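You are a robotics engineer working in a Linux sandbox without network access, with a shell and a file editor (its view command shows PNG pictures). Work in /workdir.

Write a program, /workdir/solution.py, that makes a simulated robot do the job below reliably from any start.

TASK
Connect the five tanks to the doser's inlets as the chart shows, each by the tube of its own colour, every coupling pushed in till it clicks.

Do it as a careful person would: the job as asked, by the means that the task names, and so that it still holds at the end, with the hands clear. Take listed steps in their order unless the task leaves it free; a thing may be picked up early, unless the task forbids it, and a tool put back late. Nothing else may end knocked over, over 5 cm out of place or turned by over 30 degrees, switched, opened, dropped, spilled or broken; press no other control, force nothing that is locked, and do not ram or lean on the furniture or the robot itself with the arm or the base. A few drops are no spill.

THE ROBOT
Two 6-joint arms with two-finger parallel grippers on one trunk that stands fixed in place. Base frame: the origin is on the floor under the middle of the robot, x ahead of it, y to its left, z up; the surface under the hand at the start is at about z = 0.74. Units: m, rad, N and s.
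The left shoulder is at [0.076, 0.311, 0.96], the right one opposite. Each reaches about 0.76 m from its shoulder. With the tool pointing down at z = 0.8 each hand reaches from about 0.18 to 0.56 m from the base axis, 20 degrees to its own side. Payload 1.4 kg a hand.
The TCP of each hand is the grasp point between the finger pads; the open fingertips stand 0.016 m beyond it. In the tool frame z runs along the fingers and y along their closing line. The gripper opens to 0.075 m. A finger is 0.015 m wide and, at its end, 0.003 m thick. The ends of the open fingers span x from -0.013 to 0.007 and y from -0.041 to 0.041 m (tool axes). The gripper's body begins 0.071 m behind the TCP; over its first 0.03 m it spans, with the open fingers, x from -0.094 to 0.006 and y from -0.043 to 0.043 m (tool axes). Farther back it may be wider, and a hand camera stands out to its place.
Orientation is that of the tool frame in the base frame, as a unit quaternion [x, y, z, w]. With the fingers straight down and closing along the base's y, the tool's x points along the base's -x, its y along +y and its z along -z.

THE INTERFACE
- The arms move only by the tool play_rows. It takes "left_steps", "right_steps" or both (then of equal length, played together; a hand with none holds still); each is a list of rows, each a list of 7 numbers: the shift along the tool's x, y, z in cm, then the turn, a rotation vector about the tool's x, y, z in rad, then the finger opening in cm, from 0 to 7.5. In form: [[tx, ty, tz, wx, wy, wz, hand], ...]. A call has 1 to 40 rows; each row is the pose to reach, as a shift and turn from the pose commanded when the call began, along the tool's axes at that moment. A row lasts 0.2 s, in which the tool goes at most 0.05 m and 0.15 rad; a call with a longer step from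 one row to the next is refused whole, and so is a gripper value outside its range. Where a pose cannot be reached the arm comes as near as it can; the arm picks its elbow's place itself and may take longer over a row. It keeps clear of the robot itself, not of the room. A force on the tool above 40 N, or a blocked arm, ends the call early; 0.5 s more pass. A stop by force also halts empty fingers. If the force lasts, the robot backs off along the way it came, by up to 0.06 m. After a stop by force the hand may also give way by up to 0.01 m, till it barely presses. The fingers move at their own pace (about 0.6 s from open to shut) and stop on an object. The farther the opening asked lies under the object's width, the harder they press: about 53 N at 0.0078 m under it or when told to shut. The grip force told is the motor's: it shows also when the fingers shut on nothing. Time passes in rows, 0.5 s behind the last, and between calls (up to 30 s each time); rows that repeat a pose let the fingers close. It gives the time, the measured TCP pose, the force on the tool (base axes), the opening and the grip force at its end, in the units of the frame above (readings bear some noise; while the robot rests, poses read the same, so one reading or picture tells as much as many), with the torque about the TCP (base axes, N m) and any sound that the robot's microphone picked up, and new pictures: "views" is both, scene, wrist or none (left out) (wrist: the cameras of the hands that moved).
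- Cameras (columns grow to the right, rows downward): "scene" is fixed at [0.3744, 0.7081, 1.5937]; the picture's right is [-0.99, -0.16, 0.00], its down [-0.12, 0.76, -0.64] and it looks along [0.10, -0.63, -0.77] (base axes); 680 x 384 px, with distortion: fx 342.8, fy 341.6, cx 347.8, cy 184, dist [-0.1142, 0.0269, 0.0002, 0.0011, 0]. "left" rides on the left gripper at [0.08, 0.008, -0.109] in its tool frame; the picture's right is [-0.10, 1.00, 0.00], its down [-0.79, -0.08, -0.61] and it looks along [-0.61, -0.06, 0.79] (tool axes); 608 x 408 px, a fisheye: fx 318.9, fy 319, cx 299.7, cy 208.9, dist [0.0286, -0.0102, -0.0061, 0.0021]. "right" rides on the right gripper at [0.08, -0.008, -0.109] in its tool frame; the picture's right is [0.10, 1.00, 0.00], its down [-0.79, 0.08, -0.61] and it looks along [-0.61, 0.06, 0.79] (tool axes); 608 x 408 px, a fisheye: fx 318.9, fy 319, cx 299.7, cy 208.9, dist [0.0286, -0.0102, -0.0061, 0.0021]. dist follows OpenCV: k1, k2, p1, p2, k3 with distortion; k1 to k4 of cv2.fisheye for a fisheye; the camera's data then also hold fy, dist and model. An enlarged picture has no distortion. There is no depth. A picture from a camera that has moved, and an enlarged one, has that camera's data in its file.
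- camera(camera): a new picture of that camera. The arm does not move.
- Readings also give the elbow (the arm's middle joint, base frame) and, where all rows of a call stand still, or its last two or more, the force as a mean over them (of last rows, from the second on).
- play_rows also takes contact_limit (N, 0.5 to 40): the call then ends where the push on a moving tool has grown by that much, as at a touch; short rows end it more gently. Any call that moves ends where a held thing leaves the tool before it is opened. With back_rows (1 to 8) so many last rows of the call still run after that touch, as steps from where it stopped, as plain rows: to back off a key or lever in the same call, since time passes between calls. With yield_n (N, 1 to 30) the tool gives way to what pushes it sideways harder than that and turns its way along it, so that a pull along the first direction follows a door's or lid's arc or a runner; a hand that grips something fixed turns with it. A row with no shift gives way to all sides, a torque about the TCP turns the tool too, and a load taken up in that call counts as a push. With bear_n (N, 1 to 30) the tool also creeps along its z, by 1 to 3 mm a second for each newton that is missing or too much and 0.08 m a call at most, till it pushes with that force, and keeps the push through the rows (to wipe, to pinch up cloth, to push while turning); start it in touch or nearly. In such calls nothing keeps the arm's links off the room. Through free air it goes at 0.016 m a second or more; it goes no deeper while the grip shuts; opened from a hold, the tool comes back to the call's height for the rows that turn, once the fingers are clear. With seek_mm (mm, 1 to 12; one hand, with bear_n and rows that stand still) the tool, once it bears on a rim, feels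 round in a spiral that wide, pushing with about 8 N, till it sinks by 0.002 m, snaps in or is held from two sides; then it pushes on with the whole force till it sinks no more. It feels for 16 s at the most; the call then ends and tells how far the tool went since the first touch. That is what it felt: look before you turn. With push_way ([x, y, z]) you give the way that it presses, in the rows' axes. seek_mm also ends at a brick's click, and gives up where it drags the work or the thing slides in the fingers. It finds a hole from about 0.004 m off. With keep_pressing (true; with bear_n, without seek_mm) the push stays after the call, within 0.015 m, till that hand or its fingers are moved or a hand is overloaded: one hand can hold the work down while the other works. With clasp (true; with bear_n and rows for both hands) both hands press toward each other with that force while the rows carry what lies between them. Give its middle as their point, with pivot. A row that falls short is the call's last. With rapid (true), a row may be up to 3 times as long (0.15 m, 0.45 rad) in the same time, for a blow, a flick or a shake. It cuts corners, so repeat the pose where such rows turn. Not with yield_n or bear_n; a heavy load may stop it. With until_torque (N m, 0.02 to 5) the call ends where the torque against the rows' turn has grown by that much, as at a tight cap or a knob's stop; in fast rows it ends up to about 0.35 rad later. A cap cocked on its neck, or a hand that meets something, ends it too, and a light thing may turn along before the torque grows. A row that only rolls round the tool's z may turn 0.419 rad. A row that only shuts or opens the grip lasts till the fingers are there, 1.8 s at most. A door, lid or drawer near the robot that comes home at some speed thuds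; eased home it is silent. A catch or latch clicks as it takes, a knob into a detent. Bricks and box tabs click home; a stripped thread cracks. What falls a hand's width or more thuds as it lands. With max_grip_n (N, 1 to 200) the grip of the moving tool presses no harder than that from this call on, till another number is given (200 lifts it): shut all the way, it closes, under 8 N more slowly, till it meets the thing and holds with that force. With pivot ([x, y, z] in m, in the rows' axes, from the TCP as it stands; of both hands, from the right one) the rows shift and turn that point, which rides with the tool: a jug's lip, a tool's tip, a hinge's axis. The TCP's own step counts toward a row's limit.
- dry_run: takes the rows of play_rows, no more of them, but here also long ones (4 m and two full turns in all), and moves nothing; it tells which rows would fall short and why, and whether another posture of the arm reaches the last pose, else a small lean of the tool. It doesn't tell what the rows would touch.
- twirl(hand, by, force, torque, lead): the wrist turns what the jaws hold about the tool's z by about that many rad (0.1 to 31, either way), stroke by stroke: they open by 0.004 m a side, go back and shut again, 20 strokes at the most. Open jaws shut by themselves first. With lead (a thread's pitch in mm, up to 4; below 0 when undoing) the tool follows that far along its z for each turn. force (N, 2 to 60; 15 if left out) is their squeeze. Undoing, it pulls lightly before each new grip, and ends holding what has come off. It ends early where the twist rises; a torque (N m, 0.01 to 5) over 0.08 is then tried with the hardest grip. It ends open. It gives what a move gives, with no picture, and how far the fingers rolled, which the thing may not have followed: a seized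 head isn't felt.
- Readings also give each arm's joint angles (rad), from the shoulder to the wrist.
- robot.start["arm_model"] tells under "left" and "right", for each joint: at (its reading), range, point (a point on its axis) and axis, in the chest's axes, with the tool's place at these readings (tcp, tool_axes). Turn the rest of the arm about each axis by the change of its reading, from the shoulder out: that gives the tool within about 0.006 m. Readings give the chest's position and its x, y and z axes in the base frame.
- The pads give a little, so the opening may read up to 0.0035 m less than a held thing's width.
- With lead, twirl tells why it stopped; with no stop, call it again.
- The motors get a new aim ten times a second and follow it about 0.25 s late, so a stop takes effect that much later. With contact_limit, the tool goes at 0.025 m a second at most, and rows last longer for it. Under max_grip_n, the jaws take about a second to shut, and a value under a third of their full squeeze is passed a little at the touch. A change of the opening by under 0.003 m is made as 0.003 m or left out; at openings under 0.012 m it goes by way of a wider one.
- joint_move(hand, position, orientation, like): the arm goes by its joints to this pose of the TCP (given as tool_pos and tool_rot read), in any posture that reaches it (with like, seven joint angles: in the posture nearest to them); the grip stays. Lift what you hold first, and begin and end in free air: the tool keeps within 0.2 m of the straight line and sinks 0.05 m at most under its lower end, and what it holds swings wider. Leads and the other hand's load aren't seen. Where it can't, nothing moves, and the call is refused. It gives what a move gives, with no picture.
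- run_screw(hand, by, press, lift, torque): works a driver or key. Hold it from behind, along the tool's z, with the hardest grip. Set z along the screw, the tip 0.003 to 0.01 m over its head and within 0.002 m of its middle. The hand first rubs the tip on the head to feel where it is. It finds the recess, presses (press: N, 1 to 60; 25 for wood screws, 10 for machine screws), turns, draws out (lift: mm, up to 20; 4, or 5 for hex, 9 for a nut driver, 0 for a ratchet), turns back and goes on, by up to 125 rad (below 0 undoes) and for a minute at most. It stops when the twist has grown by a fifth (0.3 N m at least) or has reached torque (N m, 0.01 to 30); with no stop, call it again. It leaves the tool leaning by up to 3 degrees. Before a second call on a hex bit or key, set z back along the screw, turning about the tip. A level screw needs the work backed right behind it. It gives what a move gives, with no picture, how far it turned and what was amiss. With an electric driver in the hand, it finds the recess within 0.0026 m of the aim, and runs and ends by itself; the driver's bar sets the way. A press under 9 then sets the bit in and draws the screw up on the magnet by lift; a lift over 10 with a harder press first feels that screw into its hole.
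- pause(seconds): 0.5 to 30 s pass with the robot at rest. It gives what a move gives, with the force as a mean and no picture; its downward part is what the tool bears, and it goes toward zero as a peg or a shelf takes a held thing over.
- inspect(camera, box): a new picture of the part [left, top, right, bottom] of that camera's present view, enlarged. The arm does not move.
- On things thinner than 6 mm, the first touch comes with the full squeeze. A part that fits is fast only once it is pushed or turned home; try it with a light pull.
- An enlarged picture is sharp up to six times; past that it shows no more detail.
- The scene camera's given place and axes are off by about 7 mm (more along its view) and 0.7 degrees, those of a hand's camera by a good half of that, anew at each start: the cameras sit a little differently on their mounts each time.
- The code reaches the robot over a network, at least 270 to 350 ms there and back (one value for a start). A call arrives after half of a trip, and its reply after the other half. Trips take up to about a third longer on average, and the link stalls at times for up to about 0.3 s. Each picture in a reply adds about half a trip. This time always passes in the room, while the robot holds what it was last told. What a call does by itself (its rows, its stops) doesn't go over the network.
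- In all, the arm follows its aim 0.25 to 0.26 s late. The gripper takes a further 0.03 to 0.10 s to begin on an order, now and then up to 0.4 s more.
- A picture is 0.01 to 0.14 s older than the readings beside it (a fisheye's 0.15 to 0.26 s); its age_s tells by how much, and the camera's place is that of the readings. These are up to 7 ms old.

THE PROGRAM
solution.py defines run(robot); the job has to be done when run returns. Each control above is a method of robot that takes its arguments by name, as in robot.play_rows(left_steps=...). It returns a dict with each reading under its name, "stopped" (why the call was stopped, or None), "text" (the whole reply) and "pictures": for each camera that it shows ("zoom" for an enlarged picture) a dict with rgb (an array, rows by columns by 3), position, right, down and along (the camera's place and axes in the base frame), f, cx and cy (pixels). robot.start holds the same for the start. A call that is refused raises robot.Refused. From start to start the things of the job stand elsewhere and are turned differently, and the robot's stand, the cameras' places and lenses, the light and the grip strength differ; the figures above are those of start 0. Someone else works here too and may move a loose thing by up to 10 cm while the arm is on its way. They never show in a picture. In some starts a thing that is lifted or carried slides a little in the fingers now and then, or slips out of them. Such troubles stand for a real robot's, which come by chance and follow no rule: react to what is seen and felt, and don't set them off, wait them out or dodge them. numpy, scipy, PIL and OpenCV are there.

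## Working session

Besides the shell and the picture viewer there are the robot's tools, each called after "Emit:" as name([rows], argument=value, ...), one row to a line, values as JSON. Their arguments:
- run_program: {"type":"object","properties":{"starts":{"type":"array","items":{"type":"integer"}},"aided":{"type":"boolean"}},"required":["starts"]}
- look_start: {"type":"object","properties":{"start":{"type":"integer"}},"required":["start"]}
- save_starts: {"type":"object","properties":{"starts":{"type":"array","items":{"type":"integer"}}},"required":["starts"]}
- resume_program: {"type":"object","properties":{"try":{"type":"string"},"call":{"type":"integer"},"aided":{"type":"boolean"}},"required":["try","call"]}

Start 0 reads:
clock: 0.0
left_tool_pos: [0.255, 0.4713, 1.0269]
left_tool_rot: [-0.003, 1.0, 0.011, -0.001]
left_contact_force: [-1.0, -0.4, -0.6]
left_torque: [0.03, 0.0, 0.0]
left_width: 0.075
left_finger_force: 0.1
left_joint angles: [-0.611, 0.087, 0.0, 1.548, 1.496, 1.59, -0.604]
left_elbow: [0.0949, 0.325, 1.2228]
right_tool_pos: [0.3925, -0.3, 0.8852]
right_tool_rot: [-0.005, 1.0, -0.004, -0.009]
right_contact_force: [-0.3, 0.0, -0.4]
right_torque: [-0.01, -0.02, 0.01]
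right_width: 0.075
right_finger_force: 0.0
right_joint angles: [0.005, 0.466, 0.0, 1.632, 1.063, 1.58, -0.007]
right_elbow: [0.1991, -0.2988, 1.196]
chest position: [-0.0001, 0.0001, 0.96]
chest axes: [[1.0, 0.0, 0.0], [0.0, 1.0, 0.0], [0.0, 0.0, 1.0]]
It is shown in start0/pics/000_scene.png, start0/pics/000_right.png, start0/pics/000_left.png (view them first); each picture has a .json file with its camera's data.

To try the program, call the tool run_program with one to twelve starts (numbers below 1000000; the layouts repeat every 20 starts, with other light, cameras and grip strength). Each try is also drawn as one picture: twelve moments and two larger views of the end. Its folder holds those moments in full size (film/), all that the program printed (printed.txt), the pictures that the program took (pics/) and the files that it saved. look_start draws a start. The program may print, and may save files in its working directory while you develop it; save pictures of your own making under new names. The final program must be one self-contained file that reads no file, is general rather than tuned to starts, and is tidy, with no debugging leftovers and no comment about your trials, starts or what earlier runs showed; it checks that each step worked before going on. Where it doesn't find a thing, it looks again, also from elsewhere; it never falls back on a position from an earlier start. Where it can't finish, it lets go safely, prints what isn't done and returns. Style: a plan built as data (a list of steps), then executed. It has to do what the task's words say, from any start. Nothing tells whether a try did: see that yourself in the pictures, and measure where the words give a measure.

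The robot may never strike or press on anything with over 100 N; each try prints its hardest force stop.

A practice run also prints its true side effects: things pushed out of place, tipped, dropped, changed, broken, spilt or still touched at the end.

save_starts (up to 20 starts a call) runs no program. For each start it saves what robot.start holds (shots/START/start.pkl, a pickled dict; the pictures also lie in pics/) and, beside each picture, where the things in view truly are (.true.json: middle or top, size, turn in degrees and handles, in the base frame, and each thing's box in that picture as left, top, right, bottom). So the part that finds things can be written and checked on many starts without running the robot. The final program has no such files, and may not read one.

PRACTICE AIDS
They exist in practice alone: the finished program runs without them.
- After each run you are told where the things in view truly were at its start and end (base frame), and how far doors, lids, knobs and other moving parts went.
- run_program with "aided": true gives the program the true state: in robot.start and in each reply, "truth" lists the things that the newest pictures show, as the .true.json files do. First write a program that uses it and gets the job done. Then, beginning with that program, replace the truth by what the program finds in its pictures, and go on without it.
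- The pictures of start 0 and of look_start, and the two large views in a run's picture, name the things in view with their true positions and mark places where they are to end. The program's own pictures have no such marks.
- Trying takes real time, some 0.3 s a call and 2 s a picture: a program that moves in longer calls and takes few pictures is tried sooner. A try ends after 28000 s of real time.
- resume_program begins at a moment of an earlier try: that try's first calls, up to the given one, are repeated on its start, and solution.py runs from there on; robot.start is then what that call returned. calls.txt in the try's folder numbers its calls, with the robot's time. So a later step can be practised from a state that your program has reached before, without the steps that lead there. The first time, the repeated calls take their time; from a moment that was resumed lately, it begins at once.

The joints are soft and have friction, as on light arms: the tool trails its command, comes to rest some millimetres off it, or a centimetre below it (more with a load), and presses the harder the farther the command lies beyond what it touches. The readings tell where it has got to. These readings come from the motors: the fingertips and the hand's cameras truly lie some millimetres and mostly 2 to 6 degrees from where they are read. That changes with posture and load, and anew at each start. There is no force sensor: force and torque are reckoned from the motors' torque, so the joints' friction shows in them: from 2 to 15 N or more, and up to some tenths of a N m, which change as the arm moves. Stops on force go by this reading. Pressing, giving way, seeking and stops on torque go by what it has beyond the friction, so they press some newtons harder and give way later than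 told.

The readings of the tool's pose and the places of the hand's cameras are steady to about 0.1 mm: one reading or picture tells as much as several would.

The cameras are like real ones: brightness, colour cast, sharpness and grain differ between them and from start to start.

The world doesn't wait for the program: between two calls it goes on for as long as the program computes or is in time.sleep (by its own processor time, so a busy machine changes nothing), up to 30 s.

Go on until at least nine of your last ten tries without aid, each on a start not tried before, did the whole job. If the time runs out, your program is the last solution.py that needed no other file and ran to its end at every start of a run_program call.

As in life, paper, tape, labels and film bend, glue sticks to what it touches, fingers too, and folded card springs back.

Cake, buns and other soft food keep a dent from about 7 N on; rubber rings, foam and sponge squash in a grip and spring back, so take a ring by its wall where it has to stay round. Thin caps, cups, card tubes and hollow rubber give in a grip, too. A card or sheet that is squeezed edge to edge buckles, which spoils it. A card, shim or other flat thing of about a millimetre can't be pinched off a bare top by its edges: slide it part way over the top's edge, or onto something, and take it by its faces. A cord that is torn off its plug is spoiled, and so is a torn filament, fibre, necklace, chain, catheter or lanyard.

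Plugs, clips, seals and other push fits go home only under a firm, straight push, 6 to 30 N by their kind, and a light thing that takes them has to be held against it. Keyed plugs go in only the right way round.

```bash
cd /workdir; ls -laR . | head -50; cat start0/pics/*.json; nproc; free -g; python3 -V; pip list 2>/dev/null
```

```text
.:
total 16
drwxr-xr-x  4 agent agent 4096 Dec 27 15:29 .
drwxr-xr-x 22 root  root  4096 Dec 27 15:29 ..
drwxr-xr-x  2 agent agent 4096 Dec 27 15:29 pics
drwxr-xr-x  3 agent agent 4096 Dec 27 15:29 start0

./pics:
total 8
drwxr-xr-x 2 agent agent 4096 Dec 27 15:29 .
drwxr-xr-x 4 agent agent 4096 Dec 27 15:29 ..

./start0:
total 12
drwxr-xr-x 3 agent agent 4096 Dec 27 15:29 .
drwxr-xr-x 4 agent agent 4096 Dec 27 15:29 ..
drwxr-xr-x 2 agent agent 4096 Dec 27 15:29 pics

./start0/pics:
total 1088
drwxr-xr-x 2 agent agent   4096 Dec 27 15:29 .
drwxr-xr-x 3 agent agent   4096 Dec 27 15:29 ..
-rw-r--r-- 1 agent agent    275 Jan  1  1970 000_left.json
-rw-r--r-- 1 agent agent 326814 Jan  1  1970 000_left.png
-rw-r--r-- 1 agent agent    276 Jan  1  1970 000_right.json
-rw-r--r-- 1 agent agent 348717 Jan  1  1970 000_right.png
-rw-r--r-- 1 agent agent    277 Jan  1  1970 000_scene.json
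-rw-r--r-- 1 agent agent 409827 Jan  1  1970 000_scene.png
{"position": [0.1747, 0.4767, 1.1363], "right": [0.0895, 0.9958, 0.0211], "down": [0.7889, -0.0838, 0.6088], "along": [0.608, -0.0378, -0.7931], "f": 318.9, "cx": 299.7, "cy": 208.9, "fy": 319.0, "dist": [0.0286, -0.0102, -0.0061, 0.0021], "model": "fisheye", "age_s": 0.233}{"position": [0.3146, -0.3074, 0.9951], "right": [-0.1099, 0.9939, -0.0074], "down": [0.7962, 0.0925, 0.598], "along": [0.5951, 0.0598, -0.8015], "f": 318.9, "cx": 299.7, "cy": 208.9, "fy": 319.0, "dist": [0.0286, -0.0102, -0.0061, 0.0021], "model": "fisheye", "age_s": 0.227}{"position": [0.3744, 0.7081, 1.5937], "right": [-0.9872, -0.1595, 0.0], "down": [-0.1227, 0.7595, -0.6388], "along": [0.1019, -0.6306, -0.7694], "f": 342.8, "cx": 347.8, "cy": 184.0, "fy": 341.6, "dist": [-0.1142, 0.0269, 0.0002, 0.0011, 0], "model": "radial", "age_s": 0.034}2
               total        used        free      shared  buff/cache   available
Mem:               3           0           3           0           0           3
Swap:              0           0           0
Python 3.13.15
```

View /workdir/start0/pics/000_scene.png

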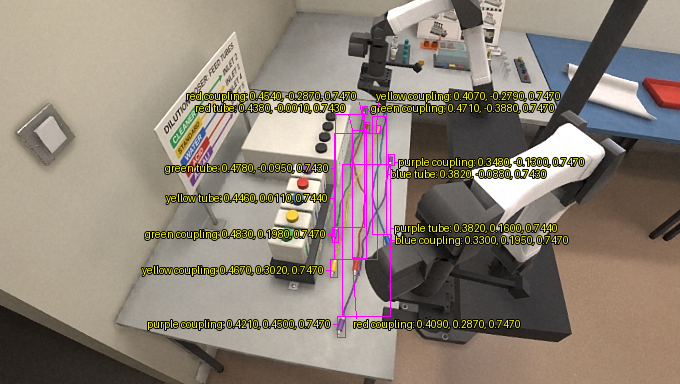

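View /workdir/start0/pics/000_right.png

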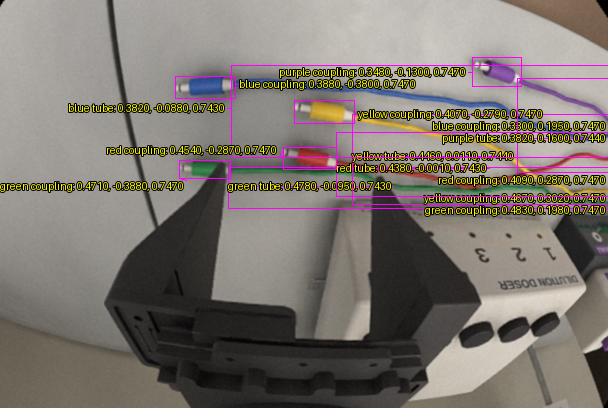

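View /workdir/start0/pics/000_left.png

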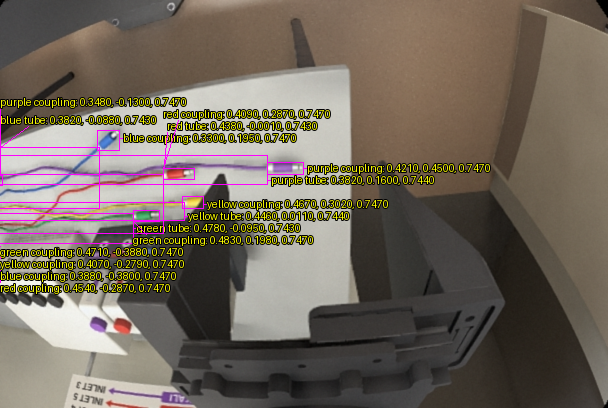

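Emit:
save_starts(starts=[0,1,2,3,4,5,6,7,8,9,10,11,12,13,14,15,16,17,18,19])

```text
shots/0: start.pkl, pics/000_scene.true.json, pics/000_right.true.json, pics/000_left.true.json
shots/1: start.pkl, pics/000_scene.true.json, pics/000_right.true.json, pics/000_left.true.json
shots/2: start.pkl, pics/000_scene.true.json, pics/000_right.true.json, pics/000_left.true.json
shots/3: start.pkl, pics/000_scene.true.json, pics/000_right.true.json, pics/000_left.true.json
shots/4: start.pkl, pics/000_scene.true.json, pics/000_right.true.json, pics/000_left.true.json
shots/5: start.pkl, pics/000_scene.true.json, pics/000_right.true.json, pics/000_left.true.json
shots/6: start.pkl, pics/000_scene.true.json, pics/000_right.true.json, pics/000_left.true.json
shots/7: start.pkl, pics/000_scene.true.json, pics/000_right.true.json, pics/000_left.true.json
shots/8: start.pkl, pics/000_scene.true.json, pics/000_right.true.json, pics/000_left.true.json
shots/9: start.pkl, pics/000_scene.true.json, pics/000_right.true.json, pics/000_left.true.json
shots/10: start.pkl, pics/000_scene.true.json, pics/000_right.true.json, pics/000_left.true.json
shots/11: start.pkl, pics/000_scene.true.json, pics/000_right.true.json, pics/000_left.true.json
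shots/12: start.pkl, pics/000_scene.true.json, pics/000_right.true.json, pics/000_left.true.json
shots/13: start.pkl, pics/000_scene.true.json, pics/000_right.true.json, pics/000_left.true.json
shots/14: start.pkl, pics/000_scene.true.json, pics/000_right.true.json, pics/000_left.true.json
shots/15: start.pkl, pics/000_scene.true.json, pics/000_right.true.json, pics/000_left.true.json
shots/16: start.pkl, pics/000_scene.true.json, pics/000_right.true.json, pics/000_left.true.json
shots/17: start.pkl, pics/000_scene.true.json, pics/000_right.true.json, pics/000_left.true.json
shots/18: start.pkl, pics/000_scene.true.json, pics/000_right.true.json, pics/000_left.true.json
shots/19: start.pkl, pics/000_scene.true.json, pics/000_right.true.json, pics/000_left.true.json
```

Emit:
look_start(start=1)

```text
clock: 0.0
left_tool_pos: [0.3192, 0.3923, 1.0299]
left_tool_rot: [0.007, 1.0, 0.008, 0.003]
left_contact_force: [-0.5, -1.1, 0.0]
left_torque: [-0.03, -0.01, 0.03]
left_width: 0.0749
left_finger_force: 0.0
left_joint angles: [-0.286, 0.182, 0.0, 1.428, 1.524, 1.585, -0.3]
left_elbow: [0.1249, 0.319, 1.2199]
right_tool_pos: [0.3991, -0.3039, 0.8845]
right_tool_rot: [0.0, 1.0, -0.006, 0.005]
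right_contact_force: [-0.3, -0.2, -0.1]
right_torque: [0.01, 0.01, 0.0]
right_width: 0.0749
right_finger_force: 0.1
right_joint angles: [-0.005, 0.464, 0.0, 1.63, 1.035, 1.583, -0.005]
right_elbow: [0.1981, -0.301, 1.1958]
chest position: [0.0, 0.0, 0.96]
chest axes: [[1.0, 0.0, 0.0], [0.0, 1.0, 0.0], [0.0, 0.0, 1.0]]
pictures: runs/002_start1/pics/000_scene.png, runs/002_start1/pics/000_right.png, runs/002_start1/pics/000_left.png
```

View /workdir/shots/0/pics/000_scene.png

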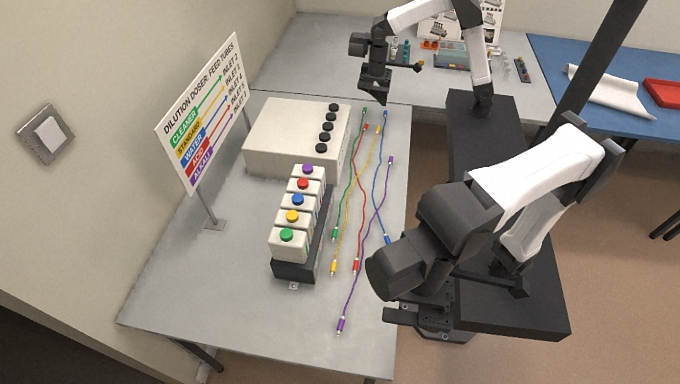

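```bash
cd /workdir; mkdir -p tmp; python3 -c "
import cv2,numpy as np
for cam in ['scene','left','right']:
  for g in range(2):
    ims=[cv2.imread(f'shots/{i}/pics/000_{cam}.png') for i in range(g*10,g*10+10)]
    for i,im in enumerate(ims): cv2.putText(im,str(g*10+i),(5,25),0,1,(0,0,255),2)
    if cam=='scene': ims=[im[:,60:560] for im in ims]
    ims+= [ims[0]*0]*2
    cv2.imwrite(f'tmp/m_{cam}{g}.jpg',np.vstack([np.hstack(ims[r*4:r*4+4]) for r in range(3)]))
"
```

```text
(no output)
```

View /workdir/tmp/m_scene0.jpg

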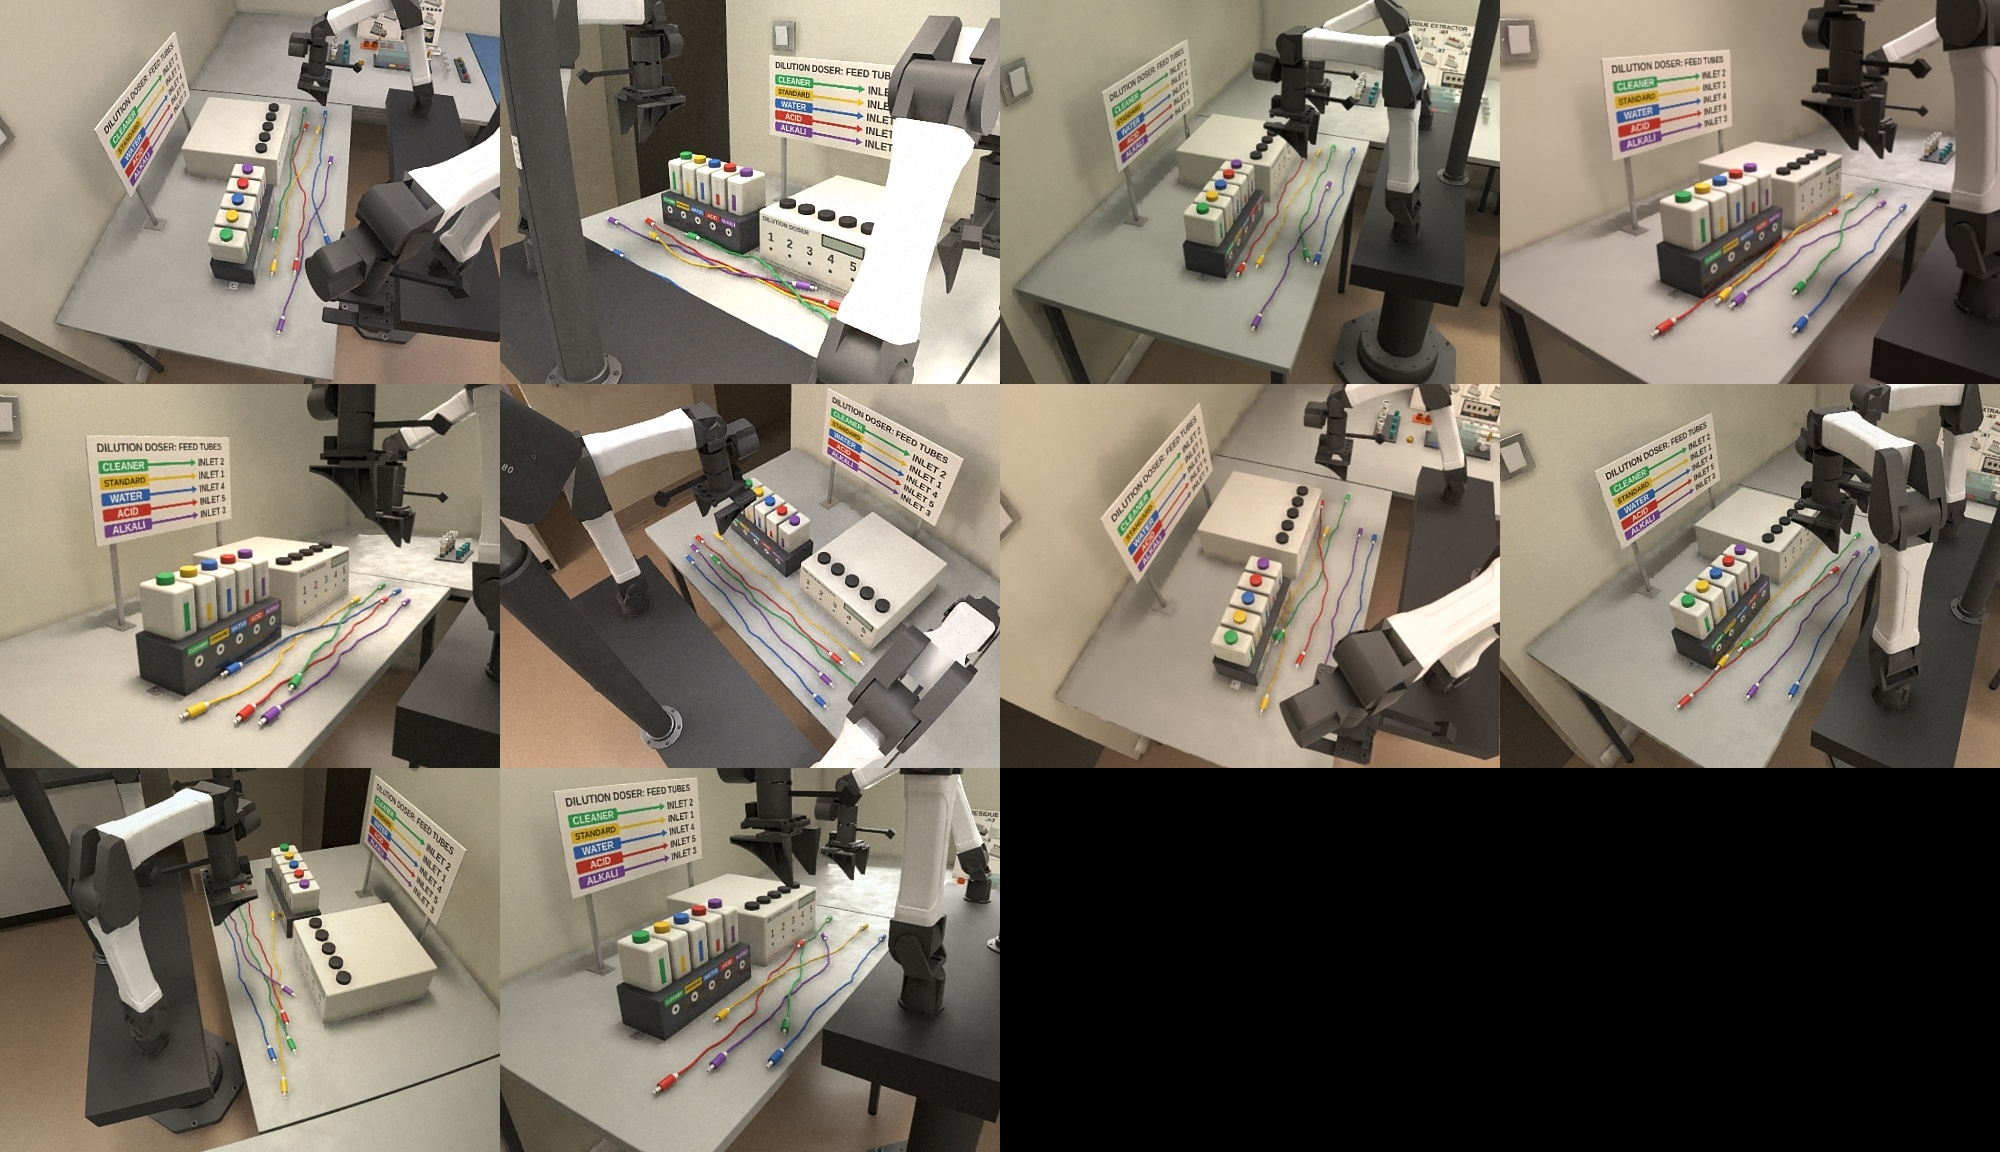

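View /workdir/tmp/m_scene1.jpg

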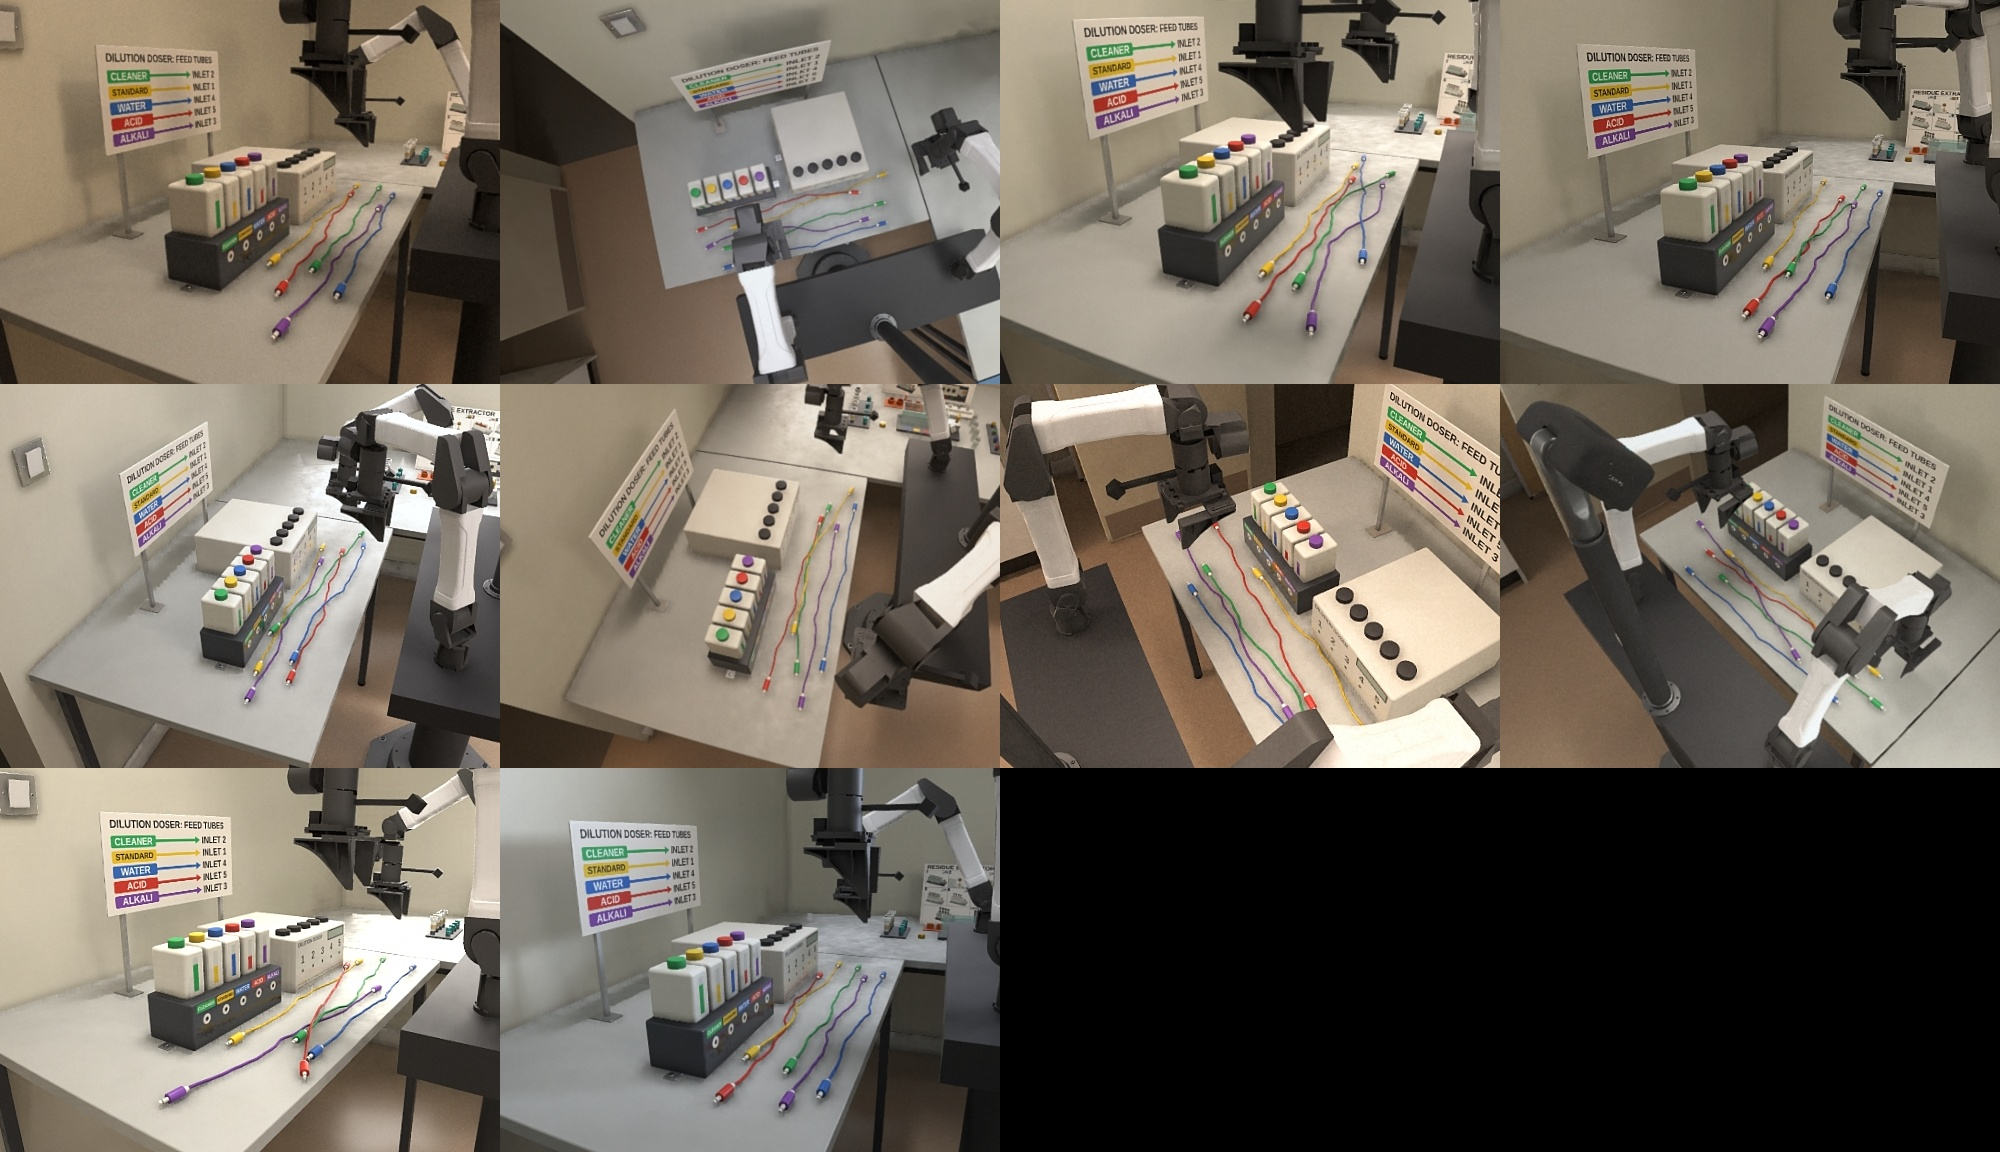

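```bash
cd /workdir; python3 -c "
import json,glob,pickle,numpy as np
for i in range(20):
    T={}
    for c in ['scene','left','right']:
        for t in json.load(open(f'shots/{i}/pics/000_{c}.true.json'))['things']:
            T[(t['name'],tuple(t['centre']))]=t
    s=pickle.load(open(f'shots/{i}/start.pkl','rb'))
    print(i,'L',np.round(s['left_tool_pos'],2),'R',np.round(s['right_tool_pos'],2),s['chest position'],set(k[0] for k in T if 'coupling' not in k[0] and 'tube' not in k[0]))
    print('   ',' | '.join(f\"{k[0][0]} {k[1][0]:.2f},{k[1][1]:.2f},{k[1][2]:.3f} {t['yaw']:.0f}\" for k,t in sorted(T.items()) if 'coupling' in k[0]))
"
python3 -c "
import cv2,numpy as np
a=cv2.imread('shots/18/pics/000_scene.png')[0:384,130:530]
b=cv2.imread('shots/1/pics/000_scene.png')[0:384,130:530]
cv2.imwrite('tmp/a.png',cv2.resize(np.hstack([a,b]),None,fx=2.4,fy=2.4,interpolation=cv2.INTER_CUBIC))
"
```

```text
0 L [0.26 0.47 1.03] R [ 0.39 -0.3   0.89] [-0.0001, 0.0001, 0.96] set()
    b 0.33,0.20,0.747 24 | b 0.39,-0.38,0.747 3 | g 0.47,-0.39,0.747 -1 | g 0.48,0.20,0.747 -1 | p 0.35,-0.13,0.747 -4 | p 0.42,0.45,0.747 -7 | r 0.41,0.29,0.747 -1 | r 0.45,-0.29,0.747 -10 | y 0.41,-0.28,0.747 -6 | y 0.47,0.30,0.747 -2
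1 L [0.32 0.39 1.03] R [ 0.4  -0.3   0.88] [0.0, 0.0, 0.96] {'filter column'}
    b 0.27,-0.15,0.747 0 | b 0.28,0.44,0.747 0 | g 0.34,-0.19,0.747 162 | g 0.45,0.38,0.747 -174 | p 0.37,0.61,0.748 1 | p 0.44,0.03,0.748 20 | r 0.42,-0.06,0.747 5 | r 0.43,0.53,0.748 -10 | y 0.38,0.44,0.752 -11 | y 0.41,-0.14,0.747 0
2 L [0.31 0.25 1.03] R [ 0.4  -0.3   0.88] [-0.0001, -0.0001, 0.96] {'filter column'}
    b 0.26,0.33,0.747 2 | b 0.28,-0.26,0.747 2 | g 0.29,0.32,0.748 25 | g 0.35,-0.26,0.748 2 | p 0.31,-0.02,0.747 -3 | p 0.34,0.56,0.747 -3 | r 0.43,-0.17,0.747 -1 | r 0.43,0.42,0.747 -1 | y 0.39,-0.21,0.747 -1 | y 0.40,0.38,0.747 -1
3 L [0.3  0.16 1.03] R [ 0.4  -0.3   0.88] [0.0002, -0.0, 0.9601] set()
    b 0.32,0.33,0.747 0 | b 0.32,-0.25,0.747 0 | g 0.37,0.24,0.747 3 | g 0.43,-0.34,0.747 -4 | p 0.38,-0.25,0.747 -7 | p 0.45,0.33,0.747 1 | r 0.47,-0.13,0.748 -8 | r 0.50,0.46,0.748 -3 | y 0.48,0.33,0.748 6 | y 0.48,-0.25,0.748 -2
4 L [0.29 0.18 1.03] R [ 0.4  -0.3   0.88] [0.0001, -0.0002, 0.9601] {'filter column'}
    b 0.40,-0.27,0.747 -9 | b 0.50,0.30,0.747 -3 | g 0.38,0.28,0.748 13 | g 0.45,-0.30,0.747 0 | p 0.35,-0.20,0.747 -1 | p 0.36,0.38,0.747 -1 | r 0.39,0.40,0.747 3 | r 0.40,-0.19,0.747 1 | y 0.46,0.43,0.747 -12 | y 0.47,-0.15,0.747 -4
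5 L [0.3  0.26 1.03] R [ 0.4  -0.3   0.88] [-0.0001, -0.0003, 0.96] {'filter column'}
    b 0.27,-0.16,0.747 -1 | b 0.28,0.43,0.747 -1 | g 0.34,0.37,0.747 0 | g 0.37,-0.21,0.747 3 | p 0.31,0.46,0.747 0 | p 0.32,-0.13,0.747 0 | r 0.35,0.48,0.747 3 | r 0.38,-0.11,0.747 3 | y 0.40,0.45,0.747 2 | y 0.42,-0.14,0.747 2
6 L [0.23 0.49 1.03] R [ 0.4  -0.3   0.89] [-0.0, -0.0001, 0.9599] {'filter column'}
    b 0.26,-0.16,0.747 -1 | b 0.27,0.43,0.747 -1 | g 0.38,-0.32,0.747 -4 | g 0.45,0.26,0.748 -11 | p 0.31,-0.17,0.747 0 | p 0.32,0.41,0.747 0 | r 0.38,0.31,0.747 -8 | r 0.46,-0.26,0.747 10 | y 0.42,-0.14,0.747 -3 | y 0.43,0.44,0.747 -1
7 L [0.26 0.09 1.03] R [ 0.26 -0.09  1.03] [0.0001, 0.0002, 0.96] set()
    b 0.26,0.32,0.747 1 | b 0.27,-0.27,0.747 1 | g 0.34,-0.32,0.747 -8 | g 0.42,0.26,0.747 -13 | p 0.31,-0.22,0.747 -3 | p 0.34,0.36,0.747 -3 | r 0.34,-0.12,0.747 -17 | r 0.46,0.46,0.747 -11 | y 0.43,-0.26,0.747 -1 | y 0.45,0.33,0.747 -2
8 L [0.31 0.3  1.03] R [ 0.25 -0.12  1.03] [-0.0001, 0.0, 0.9599] set()
    b 0.27,0.24,0.747 3 | b 0.31,-0.35,0.747 3 | g 0.34,0.25,0.747 1 | g 0.36,-0.34,0.748 7 | p 0.30,0.39,0.748 0 | p 0.40,-0.18,0.748 34 | r 0.37,-0.26,0.748 1 | r 0.37,0.33,0.747 -1 | y 0.31,-0.43,0.747 -12 | y 0.44,0.14,0.747 -12
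9 L [0.28 0.28 1.03] R [ 0.4  -0.3   0.88] [-0.0001, 0.0, 0.9601] {'filter column'}
    b 0.26,0.40,0.747 1 | b 0.27,-0.18,0.747 1 | g 0.29,0.31,0.747 23 | g 0.46,-0.24,0.747 6 | p 0.34,0.46,0.747 2 | p 0.41,-0.11,0.748 34 | r 0.37,0.54,0.747 -2 | r 0.44,-0.04,0.747 8 | y 0.34,-0.23,0.747 -4 | y 0.41,0.34,0.747 4
10 L [0.3  0.26 1.03] R [ 0.4  -0.3   0.88] [-0.0001, 0.0001, 0.9601] {'filter column'}
    b 0.27,0.39,0.747 3 | b 0.30,-0.20,0.747 3 | g 0.34,0.32,0.747 1 | g 0.36,-0.27,0.747 1 | p 0.31,-0.07,0.747 -1 | p 0.32,0.52,0.747 -1 | r 0.36,0.42,0.747 5 | r 0.41,-0.17,0.747 4 | y 0.42,0.32,0.747 0 | y 0.42,-0.26,0.747 0
11 L [0.27 0.29 1.03] R [ 0.4  -0.3   0.88] [-0.0, 0.0001, 0.9601] {'filter column'}
    b 0.26,0.46,0.747 1 | b 0.27,-0.13,0.747 1 | g 0.33,0.44,0.747 1 | g 0.34,-0.14,0.747 -1 | p 0.30,-0.07,0.747 2 | p 0.35,0.50,0.747 15 | r 0.41,-0.06,0.748 -14 | r 0.41,0.52,0.747 4 | y 0.39,0.40,0.747 -2 | y 0.44,-0.18,0.747 6
12 L [0.31 0.3  1.03] R [ 0.29 -0.16  1.03] [0.0001, 0.0001, 0.9602] set()
    b 0.26,0.14,0.747 10 | b 0.39,-0.43,0.747 11 | g 0.29,-0.32,0.747 -22 | g 0.34,0.25,0.747 1 | p 0.29,0.34,0.747 16 | p 0.30,-0.23,0.747 10 | r 0.38,-0.24,0.747 0 | r 0.38,0.35,0.747 0 | y 0.40,-0.35,0.747 -1 | y 0.40,0.24,0.747 -1
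13 L [0.26 0.1  1.03] R [ 0.26 -0.08  1.03] [0.0001, 0.0, 0.96] set()
    b 0.31,-0.30,0.747 -2 | b 0.33,0.29,0.747 -2 | g 0.37,-0.34,0.747 -2 | g 0.42,0.24,0.748 3 | p 0.37,-0.17,0.747 1 | p 0.40,0.42,0.747 -2 | r 0.41,-0.21,0.747 -2 | r 0.44,0.38,0.747 -2 | y 0.47,0.23,0.747 3 | y 0.50,-0.36,0.747 3
14 L [0.26 0.1  1.03] R [ 0.39 -0.3   0.89] [0.0001, -0.0, 0.9601] set()
    b 0.36,-0.29,0.747 6 | b 0.41,0.29,0.747 -1 | g 0.38,-0.37,0.748 -9 | g 0.49,0.20,0.748 -15 | p 0.46,0.43,0.747 0 | p 0.46,-0.15,0.747 1 | r 0.39,0.35,0.747 0 | r 0.41,-0.23,0.748 4 | y 0.47,0.35,0.747 3 | y 0.48,-0.24,0.747 1
15 L [0.19 0.53 1.03] R [ 0.4  -0.3   0.88] [-0.0, -0.0, 0.96] {'filter column'}
    b 0.31,-0.15,0.747 -1 | b 0.32,0.44,0.747 -1 | g 0.39,0.46,0.747 9 | g 0.40,-0.12,0.748 -7 | p 0.36,0.55,0.747 1 | p 0.36,-0.04,0.747 -2 | r 0.42,-0.06,0.747 -3 | r 0.46,0.52,0.747 -4 | y 0.34,-0.22,0.747 -17 | y 0.42,0.35,0.747 1
16 L [0.3  0.26 1.03] R [ 0.4  -0.3   0.88] [-0.0, -0.0, 0.96] {'filter column'}
    b 0.32,0.36,0.747 4 | b 0.36,-0.22,0.747 4 | g 0.38,0.41,0.747 3 | g 0.41,-0.18,0.747 3 | p 0.36,0.56,0.747 0 | p 0.37,-0.03,0.747 0 | r 0.42,-0.03,0.747 -3 | r 0.46,0.55,0.747 -2 | y 0.48,-0.25,0.747 -1 | y 0.48,0.33,0.747 6
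17 L [0.31 0.24 1.03] R [ 0.4  -0.3   0.88] [-0.0, 0.0001, 0.9599] set()
    b 0.27,0.35,0.747 2 | b 0.29,-0.23,0.747 2 | g 0.32,0.26,0.747 1 | g 0.36,-0.32,0.747 4 | p 0.30,-0.08,0.748 -15 | p 0.41,0.49,0.747 -4 | r 0.35,0.37,0.747 4 | r 0.38,-0.21,0.747 -5 | y 0.40,0.33,0.747 3 | y 0.42,-0.26,0.747 2
18 L [0.3  0.26 1.03] R [ 0.39 -0.3   0.88] [0.0001, -0.0, 0.9599] {'filter column'}
    b 0.33,0.36,0.747 1 | b 0.33,-0.23,0.747 0 | g 0.38,0.32,0.747 4 | g 0.43,-0.26,0.747 11 | p 0.35,-0.00,0.747 -8 | p 0.43,0.58,0.747 -7 | r 0.31,0.41,0.747 31 | r 0.49,-0.14,0.747 18 | y 0.47,0.39,0.747 1 | y 0.48,-0.20,0.747 1
19 L [0.3  0.26 1.03] R [ 0.4  -0.3   0.88] [0.0001, -0.0, 0.96] {'filter column'}
    b 0.32,-0.16,0.747 0 | b 0.32,0.43,0.747 0 | g 0.39,0.38,0.747 1 | g 0.40,-0.20,0.747 1 | p 0.36,0.47,0.747 0 | p 0.37,-0.11,0.747 0 | r 0.46,0.49,0.747 -5 | r 0.48,-0.10,0.747 1 | y 0.46,-0.22,0.747 2 | y 0.47,0.36,0.748 -7
```

View /workdir/tmp/a.png

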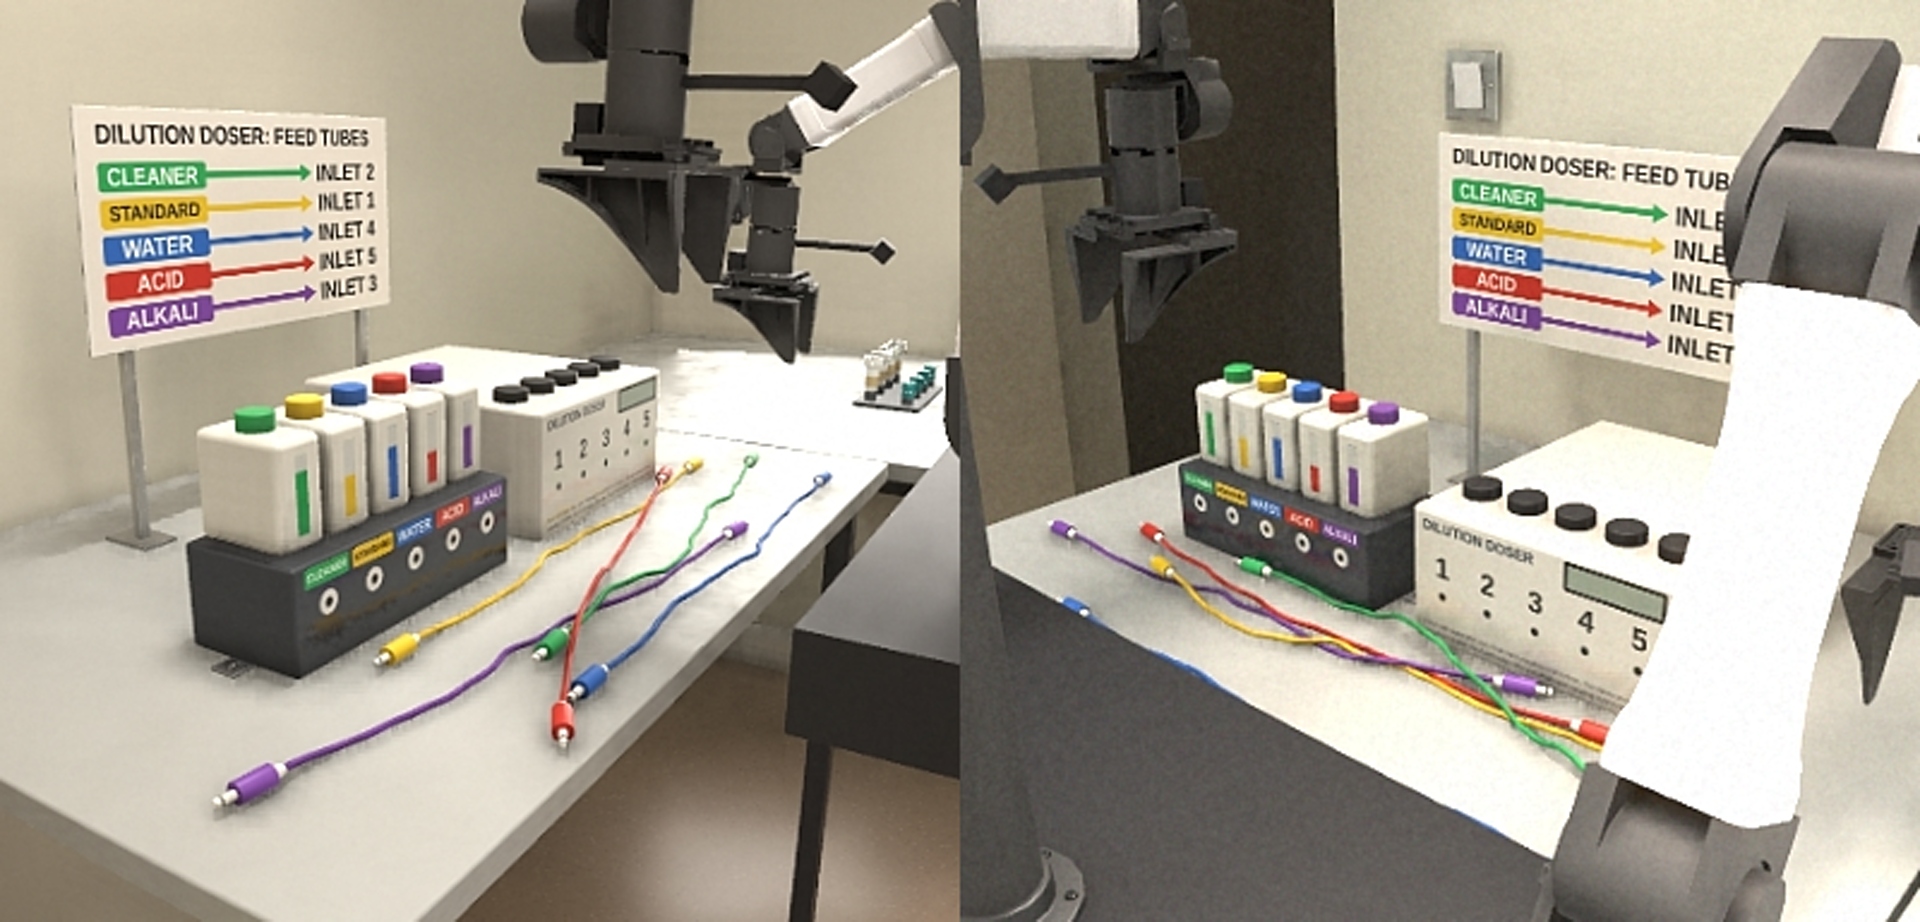

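```bash
cd /workdir; mkdir -p dev; cat > dev/lib.py <<'EOF'
import numpy as np, cv2, pickle, json
from scipy.spatial.transform import Rotation as Rot

def rot(v): return Rot.from_rotvec(v).as_matrix()
def rotvec(R): return Rot.from_matrix(R).as_rotvec()
DOWN = np.diag([-1., 1., -1.])
def tool_rot(yaw, tilt):
    return rot([0, 0, np.radians(yaw)]) @ rot([0, -np.radians(tilt), 0]) @ DOWN

class Dev:
    def __init__(s, robot):
        s.robot = robot; s.last = robot.start; s.log = [('start', {}, robot.start)]
        s.cmd = {h: s.pose(h) for h in ('left', 'right')}
        s.grip = {h: robot.start[h + '_width'] * 100 for h in ('left', 'right')}
    def call(s, name, **kw):
        r = getattr(s.robot, name)(**kw)
        if 'left_tool_pos' in r: s.last = r
        s.log.append((name, kw, r))
        return r
    def save(s):
        pickle.dump(s.log, open('log.pkl', 'wb'))
    def pose(s, h):
        return np.array(s.last[h + '_tool_pos']), Rot.from_quat(s.last[h + '_tool_rot']).as_matrix()
    def move(s, goals, step=0.04, turn=0.13, hold=0, grip=None, **kw):
        n = 1
        for h, (p, R) in goals.items():
            p0, R0 = s.cmd[h]
            n = max(n, int(np.ceil(max(np.linalg.norm(p - p0) / step, np.linalg.norm(rotvec(R0.T @ R)) / turn))))
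        for h, (p, R) in goals.items():
            p0, R0 = s.cmd[h]
            if grip is not None: s.grip[h] = grip
            d = R0.T @ (np.array(p) - p0) * 100; w = rotvec(R0.T @ R)
            kw[h + '_steps'] = [[*map(float, d * min(1, k / n)), *map(float, w * min(1, k / n)), float(min(7.5, s.grip[h]))] for k in range(1, n + 1 + hold)]
            s.cmd[h] = (np.array(p, float), R)
        return s.call('play_rows', **kw)
EOF
cat > dev/e1.py <<'EOF'
def run(robot):
    import time
    d = Dev(robot)
    def show(r):
        print(r['text']); 
        for h in d.cmd:
            p,R=d.pose(h); print(h,'err',np.round((p-d.cmd[h][0])*1000,1),np.round(np.degrees(rotvec(R@d.cmd[h][1].T)),1))
    show(d.move({'left': ([0.33, 0.28, 1.0], tool_rot(0, 0)), 'right': ([0.33, -0.15, 1.0], tool_rot(0, 0))}, views='both'))
    show(d.move({'left': ([0.36, 0.25, 0.98], tool_rot(0, 25)), 'right': ([0.36, -0.10, 0.98], tool_rot(0, 25))}, views='both'))
    show(d.move({'left': ([0.42, 0.25, 1.02], tool_rot(0, 60)), 'right': ([0.42, -0.10, 1.02], tool_rot(15, 60))}, views='both'))
    show(d.move({'left': ([0.42, 0.25, 0.86], tool_rot(0, 40)), 'right': ([0.42, -0.07, 0.86], tool_rot(0, 40))}, views='both'))
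    show(d.move({'left': ([0.45, 0.25, 0.81], tool_rot(0, 35)), 'right': ([0.45, -0.07, 0.81], tool_rot(0, 35))}, views='both'))
    for h in ('left','right'):
        r=d.call('inspect', camera=h, box=[220,130,380,240]); print(r['text'])
    show(d.move({'left': ([0.45, 0.25, 0.81], tool_rot(0, 35)), 'right': ([0.45, -0.07, 0.81], tool_rot(0, 35))}, views='wrist', grip=1.5, hold=4))
    show(d.move({'left': ([0.40, 0.28, 0.83], tool_rot(0, 35)), 'right': ([0.40, -0.25, 0.83], tool_rot(0, 35))}, views='wrist', grip=3.5, hold=4))
    show(d.move({'left': ([0.41, 0.30, 0.80], tool_rot(90, 30)), 'right': ([0.41, -0.29, 0.80], tool_rot(-90, 30))}, views='both', grip=3.5, hold=2))
    for h in ('left','right'):
        r=d.call('inspect', camera=h, box=[200,60,400,220]); print(r['text'])
    d.save()
EOF
cat dev/lib.py dev/e1.py > solution.py; grep -h -o '"name": "filter column[^}]*' shots/1/pics/*.true.json shots/5/pics/*.true.json | head -3
```

```text
"name": "filter column", "centre": [0.338, -0.629, 0.782], "size": [0.029, 0.029, 0.067], "yaw": -180.0, "tilt": 0, "foot_top_z": [0.749, 0.816]
"name": "filter column", "centre": [0.338, -0.629, 0.782], "size": [0.029, 0.029, 0.067], "yaw": -180.0, "tilt": 0, "foot_top_z": [0.749, 0.816], "box": [-50, 21, -3, 75]
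"name": "filter column", "centre": [0.338, -0.629, 0.782], "size": [0.029, 0.029, 0.067], "yaw": -180.0, "tilt": 0, "foot_top_z": [0.749, 0.816]
```

Emit:
run_program(starts=[0], aided=true)

```text
start 0: the program ran to its end; ended at 23 s after 12 calls; force stops 0; side effects: none; picture: runs/003_start0/film.png
truly, at the start (base frame, m): green tube middle [0.478, -0.095, 0.743]; green coupling middle [0.483, 0.198, 0.747], turned -1.0 degrees; green coupling middle [0.471, -0.388, 0.747], turned -1.0 degrees; yellow tube middle [0.446, 0.011, 0.744]; yellow coupling middle [0.467, 0.302, 0.747], turned -2.0 degrees; yellow coupling middle [0.407, -0.279, 0.747], turned -6.0 degrees; blue tube middle [0.382, -0.088, 0.743]; blue coupling middle [0.33, 0.195, 0.747], turned 24.0 degrees; blue coupling middle [0.388, -0.38, 0.747], turned 3.0 degrees; red tube middle [0.438, -0.001, 0.743]; red coupling middle [0.409, 0.287, 0.747], turned -1.0 degrees; red coupling middle [0.454, -0.287, 0.747], turned -10.0 degrees; purple tube middle [0.382, 0.16, 0.744]; purple coupling middle [0.421, 0.45, 0.747], turned -7.0 degrees; purple coupling middle [0.348, -0.13, 0.747], turned -4.0 degrees
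truly, at the end (base frame, m): green tube middle [0.478, -0.095, 0.743]; green coupling middle [0.483, 0.198, 0.747], turned -1.0 degrees; green coupling middle [0.471, -0.388, 0.747], turned -1.0 degrees; yellow tube middle [0.446, 0.011, 0.744]; yellow coupling middle [0.467, 0.302, 0.747], turned -2.0 degrees; yellow coupling middle [0.407, -0.279, 0.747], turned -6.0 degrees; blue tube middle [0.382, -0.088, 0.743]; blue coupling middle [0.33, 0.195, 0.747], turned 24.0 degrees; blue coupling middle [0.388, -0.38, 0.747], turned 3.0 degrees; red tube middle [0.438, -0.001, 0.743]; red coupling middle [0.409, 0.287, 0.747], turned -1.0 degrees; red coupling middle [0.454, -0.287, 0.747], turned -10.0 degrees; purple tube middle [0.382, 0.16, 0.744]; purple coupling middle [0.421, 0.45, 0.747], turned -7.0 degrees
0.19, 1.909, 0.52]
right_elbow: [0.189, -0.209, 1.1851]
left joints allow a turn about the tool's z of: [2.269, -1.92]
right joints allow a turn about the tool's z of: [1.571, -2.618]
chest position: [-0.0001, 0.0001, 0.96]
chest axes: [[1.0, 0.0, 0.0], [0.0, 1.0, 0.0], [0.0, 0.0, 1.0]]
left err [-6.3 -0.2 -1.3] [0.5 0.4 0.4]
right err [-1.6 -0.7  3.8] [-0.1 -0.2 -0.1]
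clock: 17.4
left_tool_pos: [0.4054, 0.2805, 0.8285]
left_tool_rot: [-0.004, 0.952, 0.004, 0.305]
left_contact_force: [0.4, -0.4, -0.2]
left_mean force: [0.88, -0.36, -0.6]
left_torque: [0.03, -0.03, 0.02]
left_width: 0.0345
left_finger_force: 0.0
left_joint angles: [0.073, 0.143, 0.0, 2.416, -0.035, 1.623, 0.065]
left_elbow: [0.1169, 0.2961, 1.221]
right_tool_pos: [0.4011, -0.2501, 0.8297]
right_tool_rot: [0.005, 0.954, -0.005, 0.298]
right_contact_force: [1.2, 0.0, -0.6]
right_mean force: [1.54, 0.28, -0.39]
right_torque: [-0.02, -0.01, -0.02]
right_width: 0.0354
right_finger_force: 0.2
right_joint angles: [0.18, 0.145, 0.0, 2.396, 0.003, 1.684, 0.154]
right_elbow: [0.1169, -0.2897, 1.2209]
left joints allow a turn about the tool's z of: [2.094, -2.094]
right joints allow a turn about the tool's z of: [1.92, -2.269]
chest position: [-0.0001, 0.0001, 0.96]
chest axes: [[1.0, 0.0, 0.0], [0.0, 1.0, 0.0], [0.0, 0.0, 1.0]]
left err [ 5.4  0.5 -1.5] [ 0.3 -0.5  0.6]
right err [ 1.1 -0.1 -0.3] [-0.4  0.3 -0.7]
clock: 21.5
left_tool_pos: [0.4097, 0.2995, 0.8015]
left_tool_rot: [-0.681, 0.684, 0.18, 0.189]
left_contact_force: [-0.6, 0.4, 0.5]
left_mean force: [-1.24, 0.5, 0.23]
left_torque: [0.01, 0.03, -0.02]
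left_width: 0.0345
left_finger_force: 0.0
left_joint angles: [0.133, 0.518, 0.0, 1.92, 0.766, 2.096, 1.716]
left_elbow: [0.2088, 0.2799, 1.1891]
right_tool_pos: [0.4094, -0.2891, 0.8014]
right_tool_rot: [0.679, 0.686, -0.18, 0.188]
right_contact_force: [-1.5, -0.5, 0.6]
right_mean force: [-1.75, -0.32, 0.14]
right_torque: [0.0, -0.03, 0.04]
right_width: 0.0354
right_finger_force: 0.1
right_joint angles: [0.161, 0.529, 0.0, 1.906, 0.787, 2.093, 1.744]
right_elbow: [0.2108, -0.2751, 1.1879]
left joints allow a turn about the tool's z of: [4.014, -0.175]
right joints allow a turn about the tool's z of: [0.175, -4.014]
chest position: [-0.0001, 0.0001, 0.96]
chest axes: [[1.0, 0.0, 0.0], [0.0, 1.0, 0.0], [0.0, 0.0, 1.0]]
left err [-0.3 -0.5  1.5] [ 0.3 -0.6 -0.4]
right err [-0.6  0.9  1.4] [-0.2 -0.5  0.7]
2.74 times; it has an f, cx and cy of its own
2.74 times; it has an f, cx and cy of its own
```

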